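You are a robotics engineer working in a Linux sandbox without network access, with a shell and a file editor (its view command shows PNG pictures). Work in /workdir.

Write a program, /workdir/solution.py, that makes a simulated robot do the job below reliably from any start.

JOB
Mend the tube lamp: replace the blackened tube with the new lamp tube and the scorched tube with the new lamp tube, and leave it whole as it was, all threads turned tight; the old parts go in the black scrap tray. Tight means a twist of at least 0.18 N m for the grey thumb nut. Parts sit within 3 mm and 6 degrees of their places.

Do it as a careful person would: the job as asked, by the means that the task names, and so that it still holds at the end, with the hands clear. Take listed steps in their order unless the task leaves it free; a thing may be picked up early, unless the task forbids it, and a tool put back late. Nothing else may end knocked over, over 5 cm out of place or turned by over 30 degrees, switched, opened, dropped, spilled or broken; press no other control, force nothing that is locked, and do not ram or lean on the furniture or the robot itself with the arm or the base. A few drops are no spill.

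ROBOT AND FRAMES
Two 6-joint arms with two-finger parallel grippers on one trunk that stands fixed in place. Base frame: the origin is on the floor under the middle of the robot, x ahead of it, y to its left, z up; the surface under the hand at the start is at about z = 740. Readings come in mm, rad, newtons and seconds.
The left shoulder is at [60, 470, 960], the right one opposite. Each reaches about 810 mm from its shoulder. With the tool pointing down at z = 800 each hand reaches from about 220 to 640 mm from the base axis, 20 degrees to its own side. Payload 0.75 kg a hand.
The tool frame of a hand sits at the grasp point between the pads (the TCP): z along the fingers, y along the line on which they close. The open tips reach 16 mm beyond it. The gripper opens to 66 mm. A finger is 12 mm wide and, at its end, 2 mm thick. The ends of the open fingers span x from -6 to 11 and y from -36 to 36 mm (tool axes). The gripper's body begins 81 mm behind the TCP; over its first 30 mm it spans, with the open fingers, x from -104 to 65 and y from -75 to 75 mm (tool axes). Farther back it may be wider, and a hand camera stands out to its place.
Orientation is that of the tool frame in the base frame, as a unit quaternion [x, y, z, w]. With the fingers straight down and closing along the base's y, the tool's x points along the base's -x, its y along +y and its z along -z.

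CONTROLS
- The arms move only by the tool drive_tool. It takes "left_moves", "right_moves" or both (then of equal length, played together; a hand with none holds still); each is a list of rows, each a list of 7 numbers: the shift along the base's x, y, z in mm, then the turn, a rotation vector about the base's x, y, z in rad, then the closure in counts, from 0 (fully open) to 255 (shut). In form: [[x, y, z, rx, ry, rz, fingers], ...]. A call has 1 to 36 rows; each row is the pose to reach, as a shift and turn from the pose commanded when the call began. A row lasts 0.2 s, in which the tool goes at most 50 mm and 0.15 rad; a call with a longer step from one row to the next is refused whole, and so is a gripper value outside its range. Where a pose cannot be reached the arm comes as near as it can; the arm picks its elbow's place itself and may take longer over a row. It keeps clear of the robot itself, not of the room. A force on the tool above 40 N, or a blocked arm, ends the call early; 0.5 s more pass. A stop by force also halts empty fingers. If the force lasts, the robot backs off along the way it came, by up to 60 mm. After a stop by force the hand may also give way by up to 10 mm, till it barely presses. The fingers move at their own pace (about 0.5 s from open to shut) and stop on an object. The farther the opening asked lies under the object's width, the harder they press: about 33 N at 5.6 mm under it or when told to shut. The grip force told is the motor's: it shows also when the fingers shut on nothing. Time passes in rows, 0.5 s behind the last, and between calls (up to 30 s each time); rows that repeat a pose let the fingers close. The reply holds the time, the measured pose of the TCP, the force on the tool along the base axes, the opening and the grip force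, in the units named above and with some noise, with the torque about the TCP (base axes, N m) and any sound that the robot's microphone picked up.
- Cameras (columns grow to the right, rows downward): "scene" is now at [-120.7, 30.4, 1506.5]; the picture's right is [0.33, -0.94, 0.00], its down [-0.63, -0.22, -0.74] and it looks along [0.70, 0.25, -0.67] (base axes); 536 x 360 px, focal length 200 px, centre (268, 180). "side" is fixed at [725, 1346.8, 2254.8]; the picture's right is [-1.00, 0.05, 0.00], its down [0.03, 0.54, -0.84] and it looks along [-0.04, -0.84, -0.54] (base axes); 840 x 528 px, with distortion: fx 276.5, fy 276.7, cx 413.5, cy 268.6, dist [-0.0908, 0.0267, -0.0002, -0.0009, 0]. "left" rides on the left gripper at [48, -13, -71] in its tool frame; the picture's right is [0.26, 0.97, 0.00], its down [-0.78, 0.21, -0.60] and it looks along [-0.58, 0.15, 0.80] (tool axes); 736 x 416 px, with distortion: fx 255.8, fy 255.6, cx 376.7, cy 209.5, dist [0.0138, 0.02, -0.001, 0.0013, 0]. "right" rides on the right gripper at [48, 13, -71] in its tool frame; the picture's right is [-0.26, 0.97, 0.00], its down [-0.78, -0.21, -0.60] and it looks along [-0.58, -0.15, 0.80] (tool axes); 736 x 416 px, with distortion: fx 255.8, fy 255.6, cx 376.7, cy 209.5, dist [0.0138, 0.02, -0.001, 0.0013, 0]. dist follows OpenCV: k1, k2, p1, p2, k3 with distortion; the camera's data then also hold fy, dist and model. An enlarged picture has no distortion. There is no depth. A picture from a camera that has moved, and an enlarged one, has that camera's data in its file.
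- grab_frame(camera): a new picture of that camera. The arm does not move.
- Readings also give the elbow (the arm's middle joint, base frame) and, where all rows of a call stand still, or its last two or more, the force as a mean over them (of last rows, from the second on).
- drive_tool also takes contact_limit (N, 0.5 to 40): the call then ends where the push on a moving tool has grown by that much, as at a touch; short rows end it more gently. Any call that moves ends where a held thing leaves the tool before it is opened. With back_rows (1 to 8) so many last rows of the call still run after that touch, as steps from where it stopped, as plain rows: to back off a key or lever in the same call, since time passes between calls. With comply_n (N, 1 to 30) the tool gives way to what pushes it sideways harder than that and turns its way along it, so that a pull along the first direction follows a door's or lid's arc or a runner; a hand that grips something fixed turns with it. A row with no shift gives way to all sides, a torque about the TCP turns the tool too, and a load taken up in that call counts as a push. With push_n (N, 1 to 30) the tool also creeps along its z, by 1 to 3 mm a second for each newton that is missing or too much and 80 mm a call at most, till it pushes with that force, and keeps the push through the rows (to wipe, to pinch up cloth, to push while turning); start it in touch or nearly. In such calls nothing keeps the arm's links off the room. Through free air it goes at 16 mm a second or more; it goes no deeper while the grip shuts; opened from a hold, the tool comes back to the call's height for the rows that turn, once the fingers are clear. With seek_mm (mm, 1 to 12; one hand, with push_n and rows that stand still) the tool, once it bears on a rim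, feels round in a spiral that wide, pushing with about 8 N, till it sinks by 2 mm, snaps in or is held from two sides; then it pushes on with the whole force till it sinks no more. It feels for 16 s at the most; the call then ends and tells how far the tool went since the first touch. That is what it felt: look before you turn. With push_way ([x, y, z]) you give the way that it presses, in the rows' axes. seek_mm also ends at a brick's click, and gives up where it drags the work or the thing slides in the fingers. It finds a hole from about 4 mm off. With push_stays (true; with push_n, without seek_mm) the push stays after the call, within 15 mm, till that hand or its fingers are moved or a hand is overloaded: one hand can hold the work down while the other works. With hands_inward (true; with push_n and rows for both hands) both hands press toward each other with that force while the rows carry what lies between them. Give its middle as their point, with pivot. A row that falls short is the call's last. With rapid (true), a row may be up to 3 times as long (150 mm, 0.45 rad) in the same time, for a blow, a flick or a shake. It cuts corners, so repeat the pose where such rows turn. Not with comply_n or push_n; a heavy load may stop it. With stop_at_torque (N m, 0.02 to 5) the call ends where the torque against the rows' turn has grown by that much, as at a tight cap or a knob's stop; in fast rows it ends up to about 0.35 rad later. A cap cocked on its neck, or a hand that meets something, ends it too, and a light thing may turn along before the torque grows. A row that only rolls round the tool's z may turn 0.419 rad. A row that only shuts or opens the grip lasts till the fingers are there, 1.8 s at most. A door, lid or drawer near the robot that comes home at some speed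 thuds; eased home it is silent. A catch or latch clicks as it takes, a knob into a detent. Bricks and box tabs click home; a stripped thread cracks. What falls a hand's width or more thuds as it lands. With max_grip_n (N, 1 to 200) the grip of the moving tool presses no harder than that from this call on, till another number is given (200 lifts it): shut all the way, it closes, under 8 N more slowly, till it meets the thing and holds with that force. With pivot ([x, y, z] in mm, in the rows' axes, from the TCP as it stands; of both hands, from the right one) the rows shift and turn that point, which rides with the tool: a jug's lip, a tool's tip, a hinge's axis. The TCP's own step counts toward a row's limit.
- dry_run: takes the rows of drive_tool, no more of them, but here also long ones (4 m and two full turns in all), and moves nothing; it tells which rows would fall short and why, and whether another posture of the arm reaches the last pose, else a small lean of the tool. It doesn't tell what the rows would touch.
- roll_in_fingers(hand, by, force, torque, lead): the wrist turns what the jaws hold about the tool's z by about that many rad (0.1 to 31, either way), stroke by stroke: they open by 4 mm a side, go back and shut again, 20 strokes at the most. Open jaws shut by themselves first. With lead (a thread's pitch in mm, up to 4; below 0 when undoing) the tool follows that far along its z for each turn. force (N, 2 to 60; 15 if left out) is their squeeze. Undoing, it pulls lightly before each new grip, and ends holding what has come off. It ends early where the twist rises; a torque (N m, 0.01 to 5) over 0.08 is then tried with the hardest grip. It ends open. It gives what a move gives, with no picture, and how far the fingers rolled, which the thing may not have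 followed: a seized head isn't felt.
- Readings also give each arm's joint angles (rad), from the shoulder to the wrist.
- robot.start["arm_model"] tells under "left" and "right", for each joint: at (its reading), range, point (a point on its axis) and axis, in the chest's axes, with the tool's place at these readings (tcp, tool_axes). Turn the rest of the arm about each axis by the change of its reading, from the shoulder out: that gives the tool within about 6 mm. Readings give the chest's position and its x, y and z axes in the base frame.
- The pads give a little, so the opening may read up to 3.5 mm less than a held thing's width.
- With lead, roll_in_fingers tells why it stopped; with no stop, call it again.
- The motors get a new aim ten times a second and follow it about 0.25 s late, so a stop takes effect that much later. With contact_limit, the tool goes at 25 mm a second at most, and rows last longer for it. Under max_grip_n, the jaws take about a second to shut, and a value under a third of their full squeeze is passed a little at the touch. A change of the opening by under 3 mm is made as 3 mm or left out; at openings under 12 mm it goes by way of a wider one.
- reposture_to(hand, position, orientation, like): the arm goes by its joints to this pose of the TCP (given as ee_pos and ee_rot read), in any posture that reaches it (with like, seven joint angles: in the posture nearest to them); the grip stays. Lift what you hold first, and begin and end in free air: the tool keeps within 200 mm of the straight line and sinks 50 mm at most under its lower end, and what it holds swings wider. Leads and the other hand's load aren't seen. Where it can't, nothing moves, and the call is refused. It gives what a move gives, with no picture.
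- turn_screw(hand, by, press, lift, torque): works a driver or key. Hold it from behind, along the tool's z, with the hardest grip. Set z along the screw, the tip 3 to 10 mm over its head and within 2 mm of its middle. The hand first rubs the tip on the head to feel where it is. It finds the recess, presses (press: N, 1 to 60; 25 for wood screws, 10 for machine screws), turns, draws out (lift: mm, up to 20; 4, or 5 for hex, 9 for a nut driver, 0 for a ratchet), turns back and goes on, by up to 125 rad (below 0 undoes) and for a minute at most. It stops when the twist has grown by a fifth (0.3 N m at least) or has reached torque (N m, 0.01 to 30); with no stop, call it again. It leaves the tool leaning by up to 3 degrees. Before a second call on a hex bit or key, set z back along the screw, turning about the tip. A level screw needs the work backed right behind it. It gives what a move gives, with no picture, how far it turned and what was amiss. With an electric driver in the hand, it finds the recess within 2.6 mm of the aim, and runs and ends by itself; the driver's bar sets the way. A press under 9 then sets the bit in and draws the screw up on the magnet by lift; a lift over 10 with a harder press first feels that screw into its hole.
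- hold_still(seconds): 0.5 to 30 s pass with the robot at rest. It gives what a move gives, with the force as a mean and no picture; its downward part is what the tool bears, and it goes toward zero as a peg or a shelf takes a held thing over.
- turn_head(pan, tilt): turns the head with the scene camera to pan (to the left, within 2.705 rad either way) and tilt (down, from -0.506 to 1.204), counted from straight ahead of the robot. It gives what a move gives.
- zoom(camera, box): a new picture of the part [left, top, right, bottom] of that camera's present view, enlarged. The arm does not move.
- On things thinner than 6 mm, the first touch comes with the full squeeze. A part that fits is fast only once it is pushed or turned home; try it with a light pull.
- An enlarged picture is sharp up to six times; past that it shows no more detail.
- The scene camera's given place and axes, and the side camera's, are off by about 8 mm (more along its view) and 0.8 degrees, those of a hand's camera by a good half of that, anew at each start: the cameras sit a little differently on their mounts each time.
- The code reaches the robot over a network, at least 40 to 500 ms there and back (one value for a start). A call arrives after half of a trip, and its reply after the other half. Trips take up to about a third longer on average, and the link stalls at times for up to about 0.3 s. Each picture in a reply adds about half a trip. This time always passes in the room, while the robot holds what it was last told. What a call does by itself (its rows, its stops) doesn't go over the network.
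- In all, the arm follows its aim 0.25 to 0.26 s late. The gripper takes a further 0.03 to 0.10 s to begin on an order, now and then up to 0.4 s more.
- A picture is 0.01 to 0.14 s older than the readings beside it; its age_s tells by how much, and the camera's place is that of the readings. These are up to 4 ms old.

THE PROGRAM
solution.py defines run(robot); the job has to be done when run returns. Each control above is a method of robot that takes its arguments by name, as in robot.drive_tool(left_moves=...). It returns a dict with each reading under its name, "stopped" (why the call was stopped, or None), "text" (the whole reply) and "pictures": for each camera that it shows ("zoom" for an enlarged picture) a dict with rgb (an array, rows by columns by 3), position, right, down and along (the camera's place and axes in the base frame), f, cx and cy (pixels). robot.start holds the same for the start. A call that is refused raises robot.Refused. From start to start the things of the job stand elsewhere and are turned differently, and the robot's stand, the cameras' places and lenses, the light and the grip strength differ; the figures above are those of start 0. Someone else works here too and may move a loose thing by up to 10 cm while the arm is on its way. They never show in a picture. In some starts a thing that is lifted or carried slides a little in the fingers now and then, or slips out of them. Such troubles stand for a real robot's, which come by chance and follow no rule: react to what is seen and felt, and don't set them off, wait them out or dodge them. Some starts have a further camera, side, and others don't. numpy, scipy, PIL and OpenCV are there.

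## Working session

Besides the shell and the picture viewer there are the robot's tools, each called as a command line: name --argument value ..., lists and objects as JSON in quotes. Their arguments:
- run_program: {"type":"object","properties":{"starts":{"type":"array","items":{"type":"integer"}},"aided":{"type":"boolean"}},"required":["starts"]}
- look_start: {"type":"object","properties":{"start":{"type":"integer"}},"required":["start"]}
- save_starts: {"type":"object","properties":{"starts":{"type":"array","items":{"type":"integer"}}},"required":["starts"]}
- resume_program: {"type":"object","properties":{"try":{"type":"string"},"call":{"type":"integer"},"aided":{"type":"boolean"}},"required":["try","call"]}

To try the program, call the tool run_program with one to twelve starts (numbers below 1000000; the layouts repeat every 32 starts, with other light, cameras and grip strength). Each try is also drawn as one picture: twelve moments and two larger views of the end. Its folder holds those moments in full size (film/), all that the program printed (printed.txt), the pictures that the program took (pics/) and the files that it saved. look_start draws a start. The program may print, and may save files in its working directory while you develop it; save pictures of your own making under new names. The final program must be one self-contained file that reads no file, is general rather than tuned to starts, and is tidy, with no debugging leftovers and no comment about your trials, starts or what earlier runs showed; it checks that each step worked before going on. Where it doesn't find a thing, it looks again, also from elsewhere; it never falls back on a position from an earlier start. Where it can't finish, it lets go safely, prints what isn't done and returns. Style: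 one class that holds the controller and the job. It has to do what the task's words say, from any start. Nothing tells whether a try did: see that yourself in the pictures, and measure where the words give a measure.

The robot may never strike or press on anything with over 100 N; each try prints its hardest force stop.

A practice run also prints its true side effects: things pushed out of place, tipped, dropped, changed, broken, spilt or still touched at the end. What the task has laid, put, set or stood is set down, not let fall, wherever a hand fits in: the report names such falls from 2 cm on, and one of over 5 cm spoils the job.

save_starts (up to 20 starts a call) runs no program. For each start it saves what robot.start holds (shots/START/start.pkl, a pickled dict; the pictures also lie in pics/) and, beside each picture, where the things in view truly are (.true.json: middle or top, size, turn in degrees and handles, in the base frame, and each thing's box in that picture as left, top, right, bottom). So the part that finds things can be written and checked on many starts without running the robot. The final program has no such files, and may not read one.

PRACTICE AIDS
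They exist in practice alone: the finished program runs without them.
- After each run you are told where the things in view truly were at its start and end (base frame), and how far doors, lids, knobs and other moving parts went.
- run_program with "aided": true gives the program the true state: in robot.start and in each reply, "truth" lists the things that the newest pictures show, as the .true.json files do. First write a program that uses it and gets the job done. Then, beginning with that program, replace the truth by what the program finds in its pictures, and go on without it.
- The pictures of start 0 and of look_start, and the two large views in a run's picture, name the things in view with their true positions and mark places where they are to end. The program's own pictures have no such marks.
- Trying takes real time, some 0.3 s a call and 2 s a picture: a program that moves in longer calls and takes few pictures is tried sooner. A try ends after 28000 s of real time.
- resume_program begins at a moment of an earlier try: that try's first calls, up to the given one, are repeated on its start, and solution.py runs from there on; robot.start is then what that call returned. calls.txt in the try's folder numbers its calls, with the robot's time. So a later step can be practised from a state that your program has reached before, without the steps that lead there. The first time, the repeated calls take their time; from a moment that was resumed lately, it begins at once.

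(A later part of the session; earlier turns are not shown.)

```bash
cd /workdir && wc -l src/*.py dev/*.py && cat mk.sh
```

```text
   202 src/a_geo.py
   266 src/b_vision.py
   170 src/c_models.py
   303 src/d_ctl.py
   178 src/e_find.py
    91 src/f_plan.py
   446 src/g_job.py
     2 dev/all.py
    64 dev/devlib.py
    15 dev/e1.py
    19 dev/e2.py
    23 dev/e3.py
    41 dev/e4.py
    36 dev/e5.py
    36 dev/e6.py
    30 dev/e7.py
    16 dev/kin_part.py
    61 dev/lib0.py
    19 dev/x1.py
    13 dev/x2.py
    30 dev/x3.py
    16 dev/x4.py
    14 dev/x5.py
    19 dev/x6.py
     7 dev/x7.py
  2117 total
#!/bin/bash
# usage: mk.sh dev/xN.py [state.pkl] -> solution.py with dev tail
cat src/[a-y]_*.py dev/devlib.py > lib.py; cp lib.py solution.py
if [ -n "$2" ]; then python3 -c "
import base64,zlib,sys; print('STATE=%r'%base64.b64encode(zlib.compress(open('$2','rb').read())))" >> solution.py; fi
cat $1 >> solution.py; python3 -m py_compile solution.py
```

```bash
cd /workdir && cat src/a_geo.py src/b_vision.py
```

```text
"""Mend the tube lamp. Lengths are in mm, angles in rad unless a name says degrees."""
from types import SimpleNamespace as Record

import cv2
import numpy as np
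from scipy.optimize import least_squares
from scipy.spatial.transform import Rotation

X, Y, Z = np.eye(3)
TABLE = 740.0


# ---------------------------------------------------------------- geometry

def shift(x=0.0, y=0.0, z=0.0):
    pose = np.eye(4)
    pose[:3, 3] = x, y, z
    return pose


def rotation(vector):
    pose = np.eye(4)
    pose[:3, :3] = cv2.Rodrigues(np.array(vector, float))[0]
    return pose


def turn(axis, degrees):
    return rotation(axis * np.radians(degrees))


def about(point, pose):
    """The motion `pose`, made about a point."""
    return shift(*point) @ pose @ shift(*-np.asarray(point, float))


def inverse(pose):
    result = np.eye(4)
    result[:3, :3] = pose[:3, :3].T
    result[:3, 3] = -pose[:3, :3].T @ pose[:3, 3]
    return result


def apply(pose, points):
    return np.asarray(points, float) @ pose[:3, :3].T + pose[:3, 3]


def rotvec(pose):
    return Rotation.from_matrix(pose[:3, :3]).as_rotvec()


def difference(goal, pose):
    """Shift and turn, in the common frame, that lead from pose to goal."""
    return np.r_[goal[:3, 3] - pose[:3, 3], rotvec(goal @ inverse(pose))]


def norm(vector):
    return float(np.linalg.norm(vector))


def unit(vectors):
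    return vectors / (np.linalg.norm(vectors, axis=-1, keepdims=True) + 1e-12)


def wrap(degrees):
    return (degrees + 180) % 360 - 180


def yaw_of(pose):
    return np.degrees(np.arctan2(pose[1, 0], pose[0, 0]))


def on_table(x, y, yaw):
    return shift(x, y, TABLE) @ turn(Z, yaw)


def levelled(pose):
    return shift(*pose[:3, 3]) @ turn(Z, yaw_of(pose))


def hand(point, heading, lean=0.0):
    """Tool pose, fingers down; the camera looks, and the fingers lean, toward the heading."""
    return shift(*point) @ turn(Z, heading) @ turn(Y, 180 - lean)


def pinch(point, heading, lean=0.0):
    """Tool pose with the pads' middle over a point and the lowest fingertip at its height."""
    pose = hand([0, 0, 0], heading, lean)
    pad, low = apply(pose, [3, 0, 9]), apply(pose, [[0, 0, 16], [9.6, 0, 16]])[:, 2].min()
    return shift(*(np.asarray(point) - [pad[0], pad[1], low])) @ pose


def ease(count):
    return (1 - np.cos(np.pi * np.arange(1, count + 1) / count)) / 2


# ---------------------------------------------------------------- the arms

UPPER, OFFSET, FOREARM, WRIST, REACH = 300.0, 59.7, 300.0, 199.7, 603.0
JOINTS = [0, 1, 3, 4, 5, 6]
STIFFNESS = np.array([62.0, 300, 300, 60, 160, 9])
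JOINT_LOW = np.array([-2.6, -1.4, 0.40, -1.9, 0.25, -2.97])
JOINT_HIGH = np.array([2.6, 1.17, 2.90, 1.9, 2.13, 2.97])


def chain(arm, q):
    """The frames of the six joints and of the tool."""
    frames = [shift(*arm.shoulder) @ rotation(arm.sign * q[0] * Z)]
    for step, axis, angle in ((shift(), Y, q[1]), (shift(OFFSET, 0, UPPER), Y, q[2]),
                              (shift(z=FOREARM), arm.sign * Z, q[3]), (shift(), Y, q[4]),
                              (shift(), arm.sign * Z, q[5]), (shift(z=WRIST), Z, 0.0)):
        frames.append(frames[-1] @ step @ rotation(axis * angle))
    return frames


def forward(arm, q):
    return chain(arm, q)[-1]


def jacobian(arm, q):
    frames = chain(arm, q)
    roll = arm.sign * Z
    axes = [f[:3, :3] @ a for f, a in zip(frames, (roll, Y, Y, roll, Y, roll))]
    return np.array([np.r_[np.cross(a, frames[-1][:3, 3] - f[:3, 3]), a]
                     for f, a in zip(frames, axes)]).T


def solve(arm, pose):
    """Joint angles for a tool pose, or for a stack of poses; one too far away gives a straight elbow."""
    wrist = pose[..., :3, 3] - WRIST * pose[..., :3, 2] - arm.shoulder
    azimuth = np.arctan2(wrist[..., 1], wrist[..., 0])
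    upper, kink = np.hypot(OFFSET, UPPER), np.arctan2(OFFSET, UPPER)
    elbow = np.arccos(np.clip(((wrist ** 2).sum(-1) - upper ** 2 - FOREARM ** 2) / (2 * upper * FOREARM), -1, 1))
    lift = (np.arctan2(np.hypot(wrist[..., 0], wrist[..., 1]), wrist[..., 2])
            - np.arctan2(FOREARM * np.sin(elbow), upper + FOREARM * np.cos(elbow)))
    forearm = Rotation.from_euler("ZY", np.stack([azimuth, lift + elbow], -1)).as_matrix()
    m = np.moveaxis(forearm.swapaxes(-1, -2) @ pose[..., :3, :3], (-2, -1), (0, 1))
    return np.stack([arm.sign * azimuth, lift - kink, elbow + kink, arm.sign * np.arctan2(m[1, 2], m[0, 2]),
                     np.arccos(np.clip(m[2, 2], -1, 1)), arm.sign * np.arctan2(m[2, 1], -m[2, 0])], -1)


def gravity(q):
    """Levers of the arm's own weight at each joint, in m."""
    fore = np.sin(q[1] + q[2])
    grip = fore * np.cos(q[4]) + np.cos(q[1] + q[2]) * np.sin(q[4]) * np.cos(q[3])
    elbow = 0.3 * fore + 0.07 * grip
    return np.array([0, 0.3 * np.sin(q[1]) + 0.06 * np.cos(q[1]) + elbow * 0.7, elbow,
                     0.3 * fore * np.sin(q[4]) * np.sin(q[3]), 0.3 * grip, 0])


def facing(arm, poses):
    """The poses' places, turned about the vertical so that their x points away from the arm's shoulder."""
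    outward = unit((poses[..., :3, 3] - arm.shoulder) * [1, 1, 0])
    result = poses.copy()
    result[..., :3, :3] = np.stack([outward, np.cross(Z, outward), 0 * outward + Z], -1)
    return result


def within_reach(arm, pose):
    """The pose, drawn in level toward the shoulder as far as the arm's length demands."""
    wrist = apply(pose, -WRIST * Z) - arm.shoulder
    excess = norm(wrist[:2]) - np.sqrt(max((REACH - 4) ** 2 - wrist[2] ** 2, 0))
    return shift(*-max(excess, 0) * unit(wrist[:2])) @ pose


# ---------------------------------------------------------------- the map of the table

MAP_LOW, MAP_HIGH, MAP_CELL = np.array([150.0, -750.0]), np.array([900.0, 950.0]), 5.0
MAP_POINTS = np.dstack([*np.meshgrid(*(np.arange(a, b, MAP_CELL) for a, b in zip(MAP_LOW, MAP_HIGH))),
                        np.full(((MAP_HIGH - MAP_LOW) / MAP_CELL).astype(int)[::-1], TABLE)])



def corners(low, high):
    return np.array([[x, y, z] for x in (low[0], high[0]) for y in (low[1], high[1]) for z in (low[2], high[2])], float)


def footprint(pose, box, grow=0.0):
    cells = (apply(pose, corners(*np.array(box) + [[-grow], [grow]]))[:, :2] - MAP_LOW) / MAP_CELL
    covered = np.zeros(MAP_POINTS.shape[:2], np.uint8)
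    return cv2.fillConvexPoly(covered, cv2.convexHull(cells.round().astype(np.int32)), 1) > 0


def depths(region):
    """How far each cell lies inside a region of the map; below zero outside it."""
    inside = np.pad(region, 1).astype(np.uint8)
    distance = cv2.distanceTransform(inside, cv2.DIST_L2, 5) - cv2.distanceTransform(1 - inside, cv2.DIST_L2, 5)
    return distance[1:-1, 1:-1] * MAP_CELL


def least(field, poses, box):
    """The least value of a map under a box, for each of a stack of poses."""
    ticks = (np.linspace(a, b, int((b - a) / 30) + 2) for a, b in zip(box[0][:2], box[1][:2]))
    points = np.stack(np.meshgrid(*ticks), -1).reshape(-1, 2) @ poses[:, :2, :2].swapaxes(1, 2) + poses[:, None, :2, 3]
    cells = np.clip(((points - MAP_LOW) / MAP_CELL).round().astype(int), 0, np.array(field.shape[::-1]) - 1)
    return field[cells[..., 1], cells[..., 0]].min(1)


def arrange(points, yaws):
    """A stack of level poses: each of the points with each of the yaws."""
    poses = np.repeat([turn(Z, yaw) for yaw in yaws], len(points), 0)
    poses[:, :3, 3] = np.tile(points, (len(yaws), 1))
    return poses

# ---------------------------------------------------------------- edge models and pictures

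def edge(points, along, faces, radius=0.0, kind="edge"):
    """Samples of one edge. kind: edge, seam (a dark line), rim (dark to its left) or outline (of a cylinder)."""
    points = np.array(points, float)
    spread = lambda value: np.broadcast_to(np.array(value, float), points.shape)
    fill = lambda value: np.full(len(points), value)
    return dict(points=points, along=spread(along), face1=spread(faces[0]), face2=spread(faces[-1]),
                radius=fill(float(radius)), seam=fill(kind == "seam"), rim=fill(kind == "rim"),
                outline=fill(kind == "outline"),
                pitch=fill(np.linalg.norm(np.diff(points, axis=0), axis=1).mean()))


def line(start, end, faces, count, **options):
    start, end = np.array(start, float), np.array(end, float)
    steps = (np.arange(count)[:, None] + 0.5) / count
    return edge(start + steps * (end - start), unit(end - start), faces, **options)


def ring(centre, radius, count, faces=(Z,)):
    angles = np.arange(count) * 2 * np.pi / count
    radial = np.c_[np.cos(angles), np.sin(angles), 0 * angles]
    return edge(centre + radius * radial, np.cross(Z, radial), [radial if f is None else f for f in faces])


def model(edges, solids=(), centre=(0, 0, 0)):
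    fields = {key: np.concatenate([e[key] for e in edges]) for key in edges[0]}
    return Record(solids=[np.array(s, float) for s in solids], centre=np.array(centre, float), **fields)


def hidden(points, eye, solids):
    sight = eye - points
    sight[abs(sight) < 1e-6] = 1e-6
    length = np.linalg.norm(sight, axis=1)
    result = np.zeros(len(points), bool)
    for low, high in solids:
        a, b = (low + 0.7 - points) / sight, (high - 0.7 - points) / sight
        enter, leave = np.minimum(a, b).max(1), np.maximum(a, b).min(1)
        result |= (leave > np.maximum(enter, 0)) & (enter < 1) & (leave * length > 1.5)
    return result


def seen_from(shape, eye):
    """The model's edge points as they appear from an eye, and which of them show."""
    sight = unit(eye - shape.points)
    a, b = (sight * shape.face1).sum(1), (sight * shape.face2).sum(1)
    outward = unit(np.cross(sight, shape.along))
    outward *= np.where(((shape.face1 + shape.face2) * outward).sum(1) < 0, -1, 1)[:, None]
    shows = np.where(shape.radius != 0, (np.minimum(a, b) < 0.1) & (np.maximum(a, b) > -0.1),
                     np.maximum(a, b) > 0.08) | shape.outline
    points = shape.points + outward * shape.radius[:, None]
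    return points, shows & ~hidden(points, eye, shape.solids)


def make_view(picture, pose):
    image = cv2.GaussianBlur(np.ascontiguousarray(picture["rgb"], np.uint8), (0, 0), 0.8)
    return Record(pose=pose, image=image, size=np.array(image.shape[1::-1]),
                  focal=np.array([picture["f"], picture.get("fy", picture["f"])], float),
                  centre=np.array([picture["cx"], picture["cy"]]) - 0.5,
                  lens=np.array(picture.get("dist", np.zeros(5)), float),
                  blocked=np.zeros(image.shape[:2], np.uint8))


def pixels(view, points):
    local = apply(inverse(view.pose), points)
    depth = np.maximum(local[..., 2], 2.0)
    x, y, k = local[..., 0] / depth, local[..., 1] / depth, view.lens
    r = np.minimum(x * x + y * y, 4)
    scale = 1 + r * (k[0] + r * k[1])
    return np.stack([x * scale + 2 * k[2] * x * y + k[3] * (r + 2 * x * x),
                     y * scale + k[2] * (r + 2 * y * y) + 2 * k[3] * x * y], -1) * view.focal + view.centre


def in_picture(view, spots, margin=4):
    return ((spots > margin) & (spots < view.size - 1 - margin)).all(-1)


def is_clear(view, spots):
    cells = np.clip(spots, 0, view.size - 1).astype(int)
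    return in_picture(view, spots) & (view.blocked[cells[..., 1], cells[..., 0]] == 0)


def block(view, points):
    """Mark what the convex hull of the points covers in a view."""
    spots = np.clip(pixels(view, points), -20000, 20000)
    cv2.fillConvexPoly(view.blocked, cv2.convexHull(spots.astype(np.int32)), 1)


def project(view, shape, pose):
    points, shows = seen_from(shape, apply(inverse(pose), view.pose[:3, 3]))
    world = apply(pose, points)
    depth = apply(inverse(view.pose), world)[:, 2]
    spots = pixels(view, world)
    tangent = pixels(view, world + shape.along @ pose[:3, :3].T) - spots
    length = np.linalg.norm(tangent, axis=1)
    shows &= (depth > 20) & (length * depth > 0.2 * view.focal[0]) & in_picture(view, spots)
    index = np.flatnonzero(shows)
    return Record(index=index, points=points[index], spots=spots[index], seam=shape.seam[index], rim=shape.rim[index],
                  normal=unit(tangent[index])[:, ::-1] * [-1, 1], clear=is_clear(view, spots[index]),
                  weight=np.minimum(1, length * shape.pitch / 5)[index])


def find_edges(view, samples, reach):
    """The four strongest edges across each sample: their places along its normal, and a belief in each."""
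    steps = np.arange(-reach - 2, reach + 3)
    grid = (samples.spots[:, None] + steps[:, None] * samples.normal[:, None]).astype(np.float32)
    side = (samples.normal[:, None, ::-1] * [1, -1]).astype(np.float32)
    profile = np.mean([cv2.remap(view.image, grid + k * side, None, cv2.INTER_LINEAR, borderMode=cv2.BORDER_REPLICATE)
                       for k in (-3, -1.5, 0, 1.5, 3)], axis=0, dtype=np.float32)
    blocked = cv2.remap(view.blocked, grid, None, cv2.INTER_NEAREST, borderValue=1)[:, 2:-2]
    grey = np.pad(profile.mean(2), ((0, 0), (1, 1)), "edge")
    strength = np.where(samples.seam[:, None], np.minimum(grey[:, 4:], grey[:, :-4]) - grey[:, 2:-2],
                        np.linalg.norm(profile[:, 2:] - profile[:, :-2], axis=2) / 2)
    strength = np.where(samples.rim[:, None], grey[:, 3:-1] - grey[:, 1:-3] - 8, strength)
    a, b, c = strength[:, :-2], strength[:, 1:-1], strength[:, 2:]
    peaks = np.where((b >= a) & (b > c) & (b > 2) & (blocked == 0), b, 0) * samples.clear[:, None]
    places = steps[2:-2] + 0.5 * (a - c) / np.minimum(a - 2 * b + c, -1e-6)
    best = np.argsort(-peaks, axis=1)[:, :4]
    peaks = np.take_along_axis(peaks, best, 1)
    samples.found = (samples.spots * samples.normal).sum(1)[:, None] + np.take_along_axis(places, best, 1)
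    samples.belief = peaks / (peaks + 5)


def track(views, shape, guess, doubt, reaches=(14, 7, 4, 3), start=None):
    """Fit a model's pose to the edges in the views. doubt: mm and degrees along the model's axes."""
    prior = np.diag(1 / np.r_[doubt[:3], np.radians(doubt[3:])] ** 2)
    pose = guess if start is None else start
    offset = about(-shape.centre, inverse(guess) @ pose)
    x = np.r_[offset[:3, 3], rotvec(offset)]
    for reach in reaches:
        used = [(view, project(view, shape, pose)) for view in views]
        used = [(view, s) for view, s in used if s.clear.sum() > 3]
        if not used:
            return Record(pose=guess, score=0.0, share=0.0, support=0.0, used=[], spread=np.array(doubt))
        for view, s in used:
            find_edges(view, s, reach)
        for blur in np.geomspace(reach * 0.6, max(reach * 0.22, 0.7), 5):
            matrix, pull = prior.copy(), -prior @ x
            for view, s in used:
                probes = s.points + np.vstack([np.zeros(3), 0.1 * np.eye(3)])[:, None]
                across = (pixels(view, apply(pose, probes)) * s.normal).sum(2)
                slope = (across[1:] - across[0]).T / 0.1
                s.rows = np.c_[slope, np.cross(s.points - shape.centre, slope)]
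                s.miss = s.found - across[0][:, None]
                match = s.belief * np.exp(-0.5 * (s.miss / blur) ** 2)
                s.match = match / (match.sum(1)[:, None] + 0.15)
                weight = 0.3 * s.weight / blur ** 2
                matrix += s.rows.T @ (s.rows * (weight * s.match.sum(1))[:, None])
                pull += s.rows.T @ (weight * (s.match * s.miss).sum(1))
            x = x + np.linalg.solve(matrix, pull)
            pose = guess @ about(shape.centre, shift(*x[:3]) @ rotation(x[3:]))
    weight = np.concatenate([s.weight * s.clear for _, s in used])
    match = np.concatenate([s.match.max(1) for _, s in used])
    support = weight @ (match > 0.5)
    return Record(pose=pose, score=weight @ (1.5 * match - 0.5) - 0.5 * x @ prior @ x, used=used,
                  share=support / weight.sum(), support=support,
                  spread=np.sqrt(np.diag(np.linalg.inv(matrix))) * [1, 1, 1, 57.3, 57.3, 57.3])


def edge_maps(image, blocked, blur):
    """For eight directions, how much of an edge with that normal lies near each pixel."""
    gx, gy = cv2.Sobel(image, cv2.CV_32F, 1, 0) / 8, cv2.Sobel(image, cv2.CV_32F, 0, 1) / 8
    total = np.sqrt((gx ** 2 + gy ** 2).sum(2))
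    maps = []
    for angle in np.arange(8) * np.pi / 8:
        part = np.linalg.norm(gx * np.float32(np.cos(angle)) + gy * np.float32(np.sin(angle)), axis=2)
        part = np.where((part > 0.93 * total) & (blocked == 0), part / (part + 6), 0).astype(np.float32)
        maps.append(cv2.GaussianBlur(cv2.dilate(part, np.ones((3, 3))), (0, 0), blur))
    return np.array(maps)


def direction_bins(normals):
    return np.round(np.arctan2(normals[:, 1], normals[:, 0]) / np.pi * 8).astype(int) % 8


def peaks_of(score, count, apart=9):
    rows, columns = np.nonzero(score == cv2.dilate(score, np.ones((apart, apart))))
    order = np.argsort(-score[rows, columns])[:count]
    return list(zip(rows[order], columns[order]))


def locate(view, shape, guess, doubt, reach=30, swing=False):
    """Like track, but first slides the model over the picture by up to `reach` pixels.

    With swing, the camera's own turn is in doubt as well as the thing's place."""
    maps = np.pad(edge_maps(view.image, view.blocked, 2), ((0, 0), (reach, reach), (reach, reach)))
    eye, centre = view.pose[:3, 3], apply(guess, shape.centre)
    sight, leeway = unit(centre - eye), guess[:3, :3] * doubt[:3]
    slope = (pixels(view, centre + 0.01 * leeway.T) - pixels(view, centre)).T / 0.01
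    gain = leeway @ np.linalg.pinv(slope)
    depth_step = sight * min(10, 1 / norm(np.linalg.solve(leeway, sight)))
    starts = []
    for nearer in (0, -1, 1):
        for spin in (0, -doubt[5], doubt[5]):
            base = shift(*nearer * depth_step) @ guess @ about(shape.centre, turn(Z, spin))
            s = project(view, shape, base)
            score = np.zeros((2 * reach + 1, 2 * reach + 1), np.float32)
            for (u, v), k, weight in zip(s.spots.astype(int) + reach, direction_bins(s.normal), s.weight):
                score += weight * maps[k, v - reach:v + reach + 1, u - reach:u + reach + 1]
            for v, u in peaks_of(score, 3):
                slide = gain @ [u - reach, v - reach]
                starts.append((score[v, u], shift(*slide) @ base))
                if swing:
                    starts.append((score[v, u], about(eye, rotation(np.cross(sight, unit(centre + slide - eye)))) @ base))
    starts = [guess] + [pose for _, pose in sorted(starts, key=lambda start: -start[0])[:16 if swing else 8]]
    best = max((track([view], shape, guess, doubt, (8, 4, 3), start) for start in starts), key=lambda fit: fit.score)
    return max(best, track([view], shape, guess, doubt, start=best.pose), key=lambda fit: fit.score)


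def top_view(view, height, low, high, cell):
    """The view laid on a level plane: the picture, and where it shows nothing."""
    xs, ys = np.meshgrid(np.arange(low[0], high[0], cell), np.arange(low[1], high[1], cell))
    points = np.dstack([xs, ys, np.full(xs.shape, height)])
    spots = pixels(view, points)
    steep = unit(view.pose[:3, 3] - points)[..., 2] > 0.5
    shown = is_clear(view, spots) & steep & (apply(inverse(view.pose), points)[..., 2] > 20)
    return cv2.remap(view.image, spots.astype(np.float32), None, cv2.INTER_LINEAR), (~shown).astype(np.uint8)


def search(view, shape, low, high, yaws, cell, count, floor=TABLE):
    """Places where a model might stand on a floor, from a view laid on the plane of its top."""
    level = shape.centre[2]
    points, shows = seen_from(shape, shape.centre + 2000 * Z)
    shows &= (abs(points[:, 2] - level) < 10) & (abs(shape.along[:, 2]) < 0.5)
    margin = int(np.linalg.norm(points[shows, :2], axis=1).max() / cell) + 2
    image, blind = top_view(view, floor + level, np.array(low) - margin * cell, np.array(high) + margin * cell, cell)
    blind = cv2.dilate(blind, np.ones((3, 3)))
    maps = np.where(blind, np.float32(0.08), edge_maps(image, blind, 1.5))
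    height, width = np.array(blind.shape) - 2 * margin
    scores = np.zeros((len(yaws), height, width), np.float32)
    for score, yaw in zip(scores, yaws):
        spots = np.round(apply(turn(Z, yaw), points[shows])[:, :2] / cell).astype(int) + margin
        bins = direction_bins(apply(turn(Z, yaw + 90), shape.along[shows]))
        for (u, v), k, pitch in zip(spots, bins, shape.pitch[shows]):
            score += np.float32(pitch) * maps[k, v:v + height, u:u + width]
    return [shift(low[0] + u * cell, low[1] + v * cell, floor) @ turn(Z, yaws[scores[:, v, u].argmax()])
            for v, u in peaks_of(scores.max(0), count, 5)]


def tint(colours):
    """Redness and yellowness, whatever the brightness."""
    return -np.diff(np.log(np.asarray(colours) + 8.0), axis=-1)


def wood_likeness(views, lamp):
    """For one camera's views laid on the table: near 1 where they show wood, less elsewhere, nan where blind."""
    label = apply(lamp, [[s * 115, y, FLANGE] for s in SIDES for y in (105, 120, 135)])
    white = np.median(tint(np.concatenate([sample(view, label) for view in views] + [[[200] * 3]])), axis=0)
    tints = []
    for view in views:
        view = Record(**{**vars(view), "blocked": view.blocked.copy()})
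        block(view, apply(lamp, corners(*LAMP_BOX)))
        image, blind = top_view(view, TABLE, MAP_LOW, MAP_HIGH, MAP_CELL)
        tints.append(np.where((blind | (image.min(2) > 215))[..., None], np.nan, tint(image) - white).astype(np.float32))
    tints = np.array(tints)
    middle = tints[:, (abs(MAP_POINTS[..., :2] - [450, 150]) < [150, 500]).all(2)].reshape(-1, 2)
    wood = np.median(middle[middle[:, 1] > np.nanmedian(middle[:, 1])], axis=0)
    return (tints @ wood - abs(tints @ [wood[1], -wood[0]])) / (wood @ wood)


def sample(view, points):
    spots = pixels(view, points)
    cells = spots[is_clear(view, spots)].round().astype(int)
    return view.image[cells[:, 1], cells[:, 0]]
```

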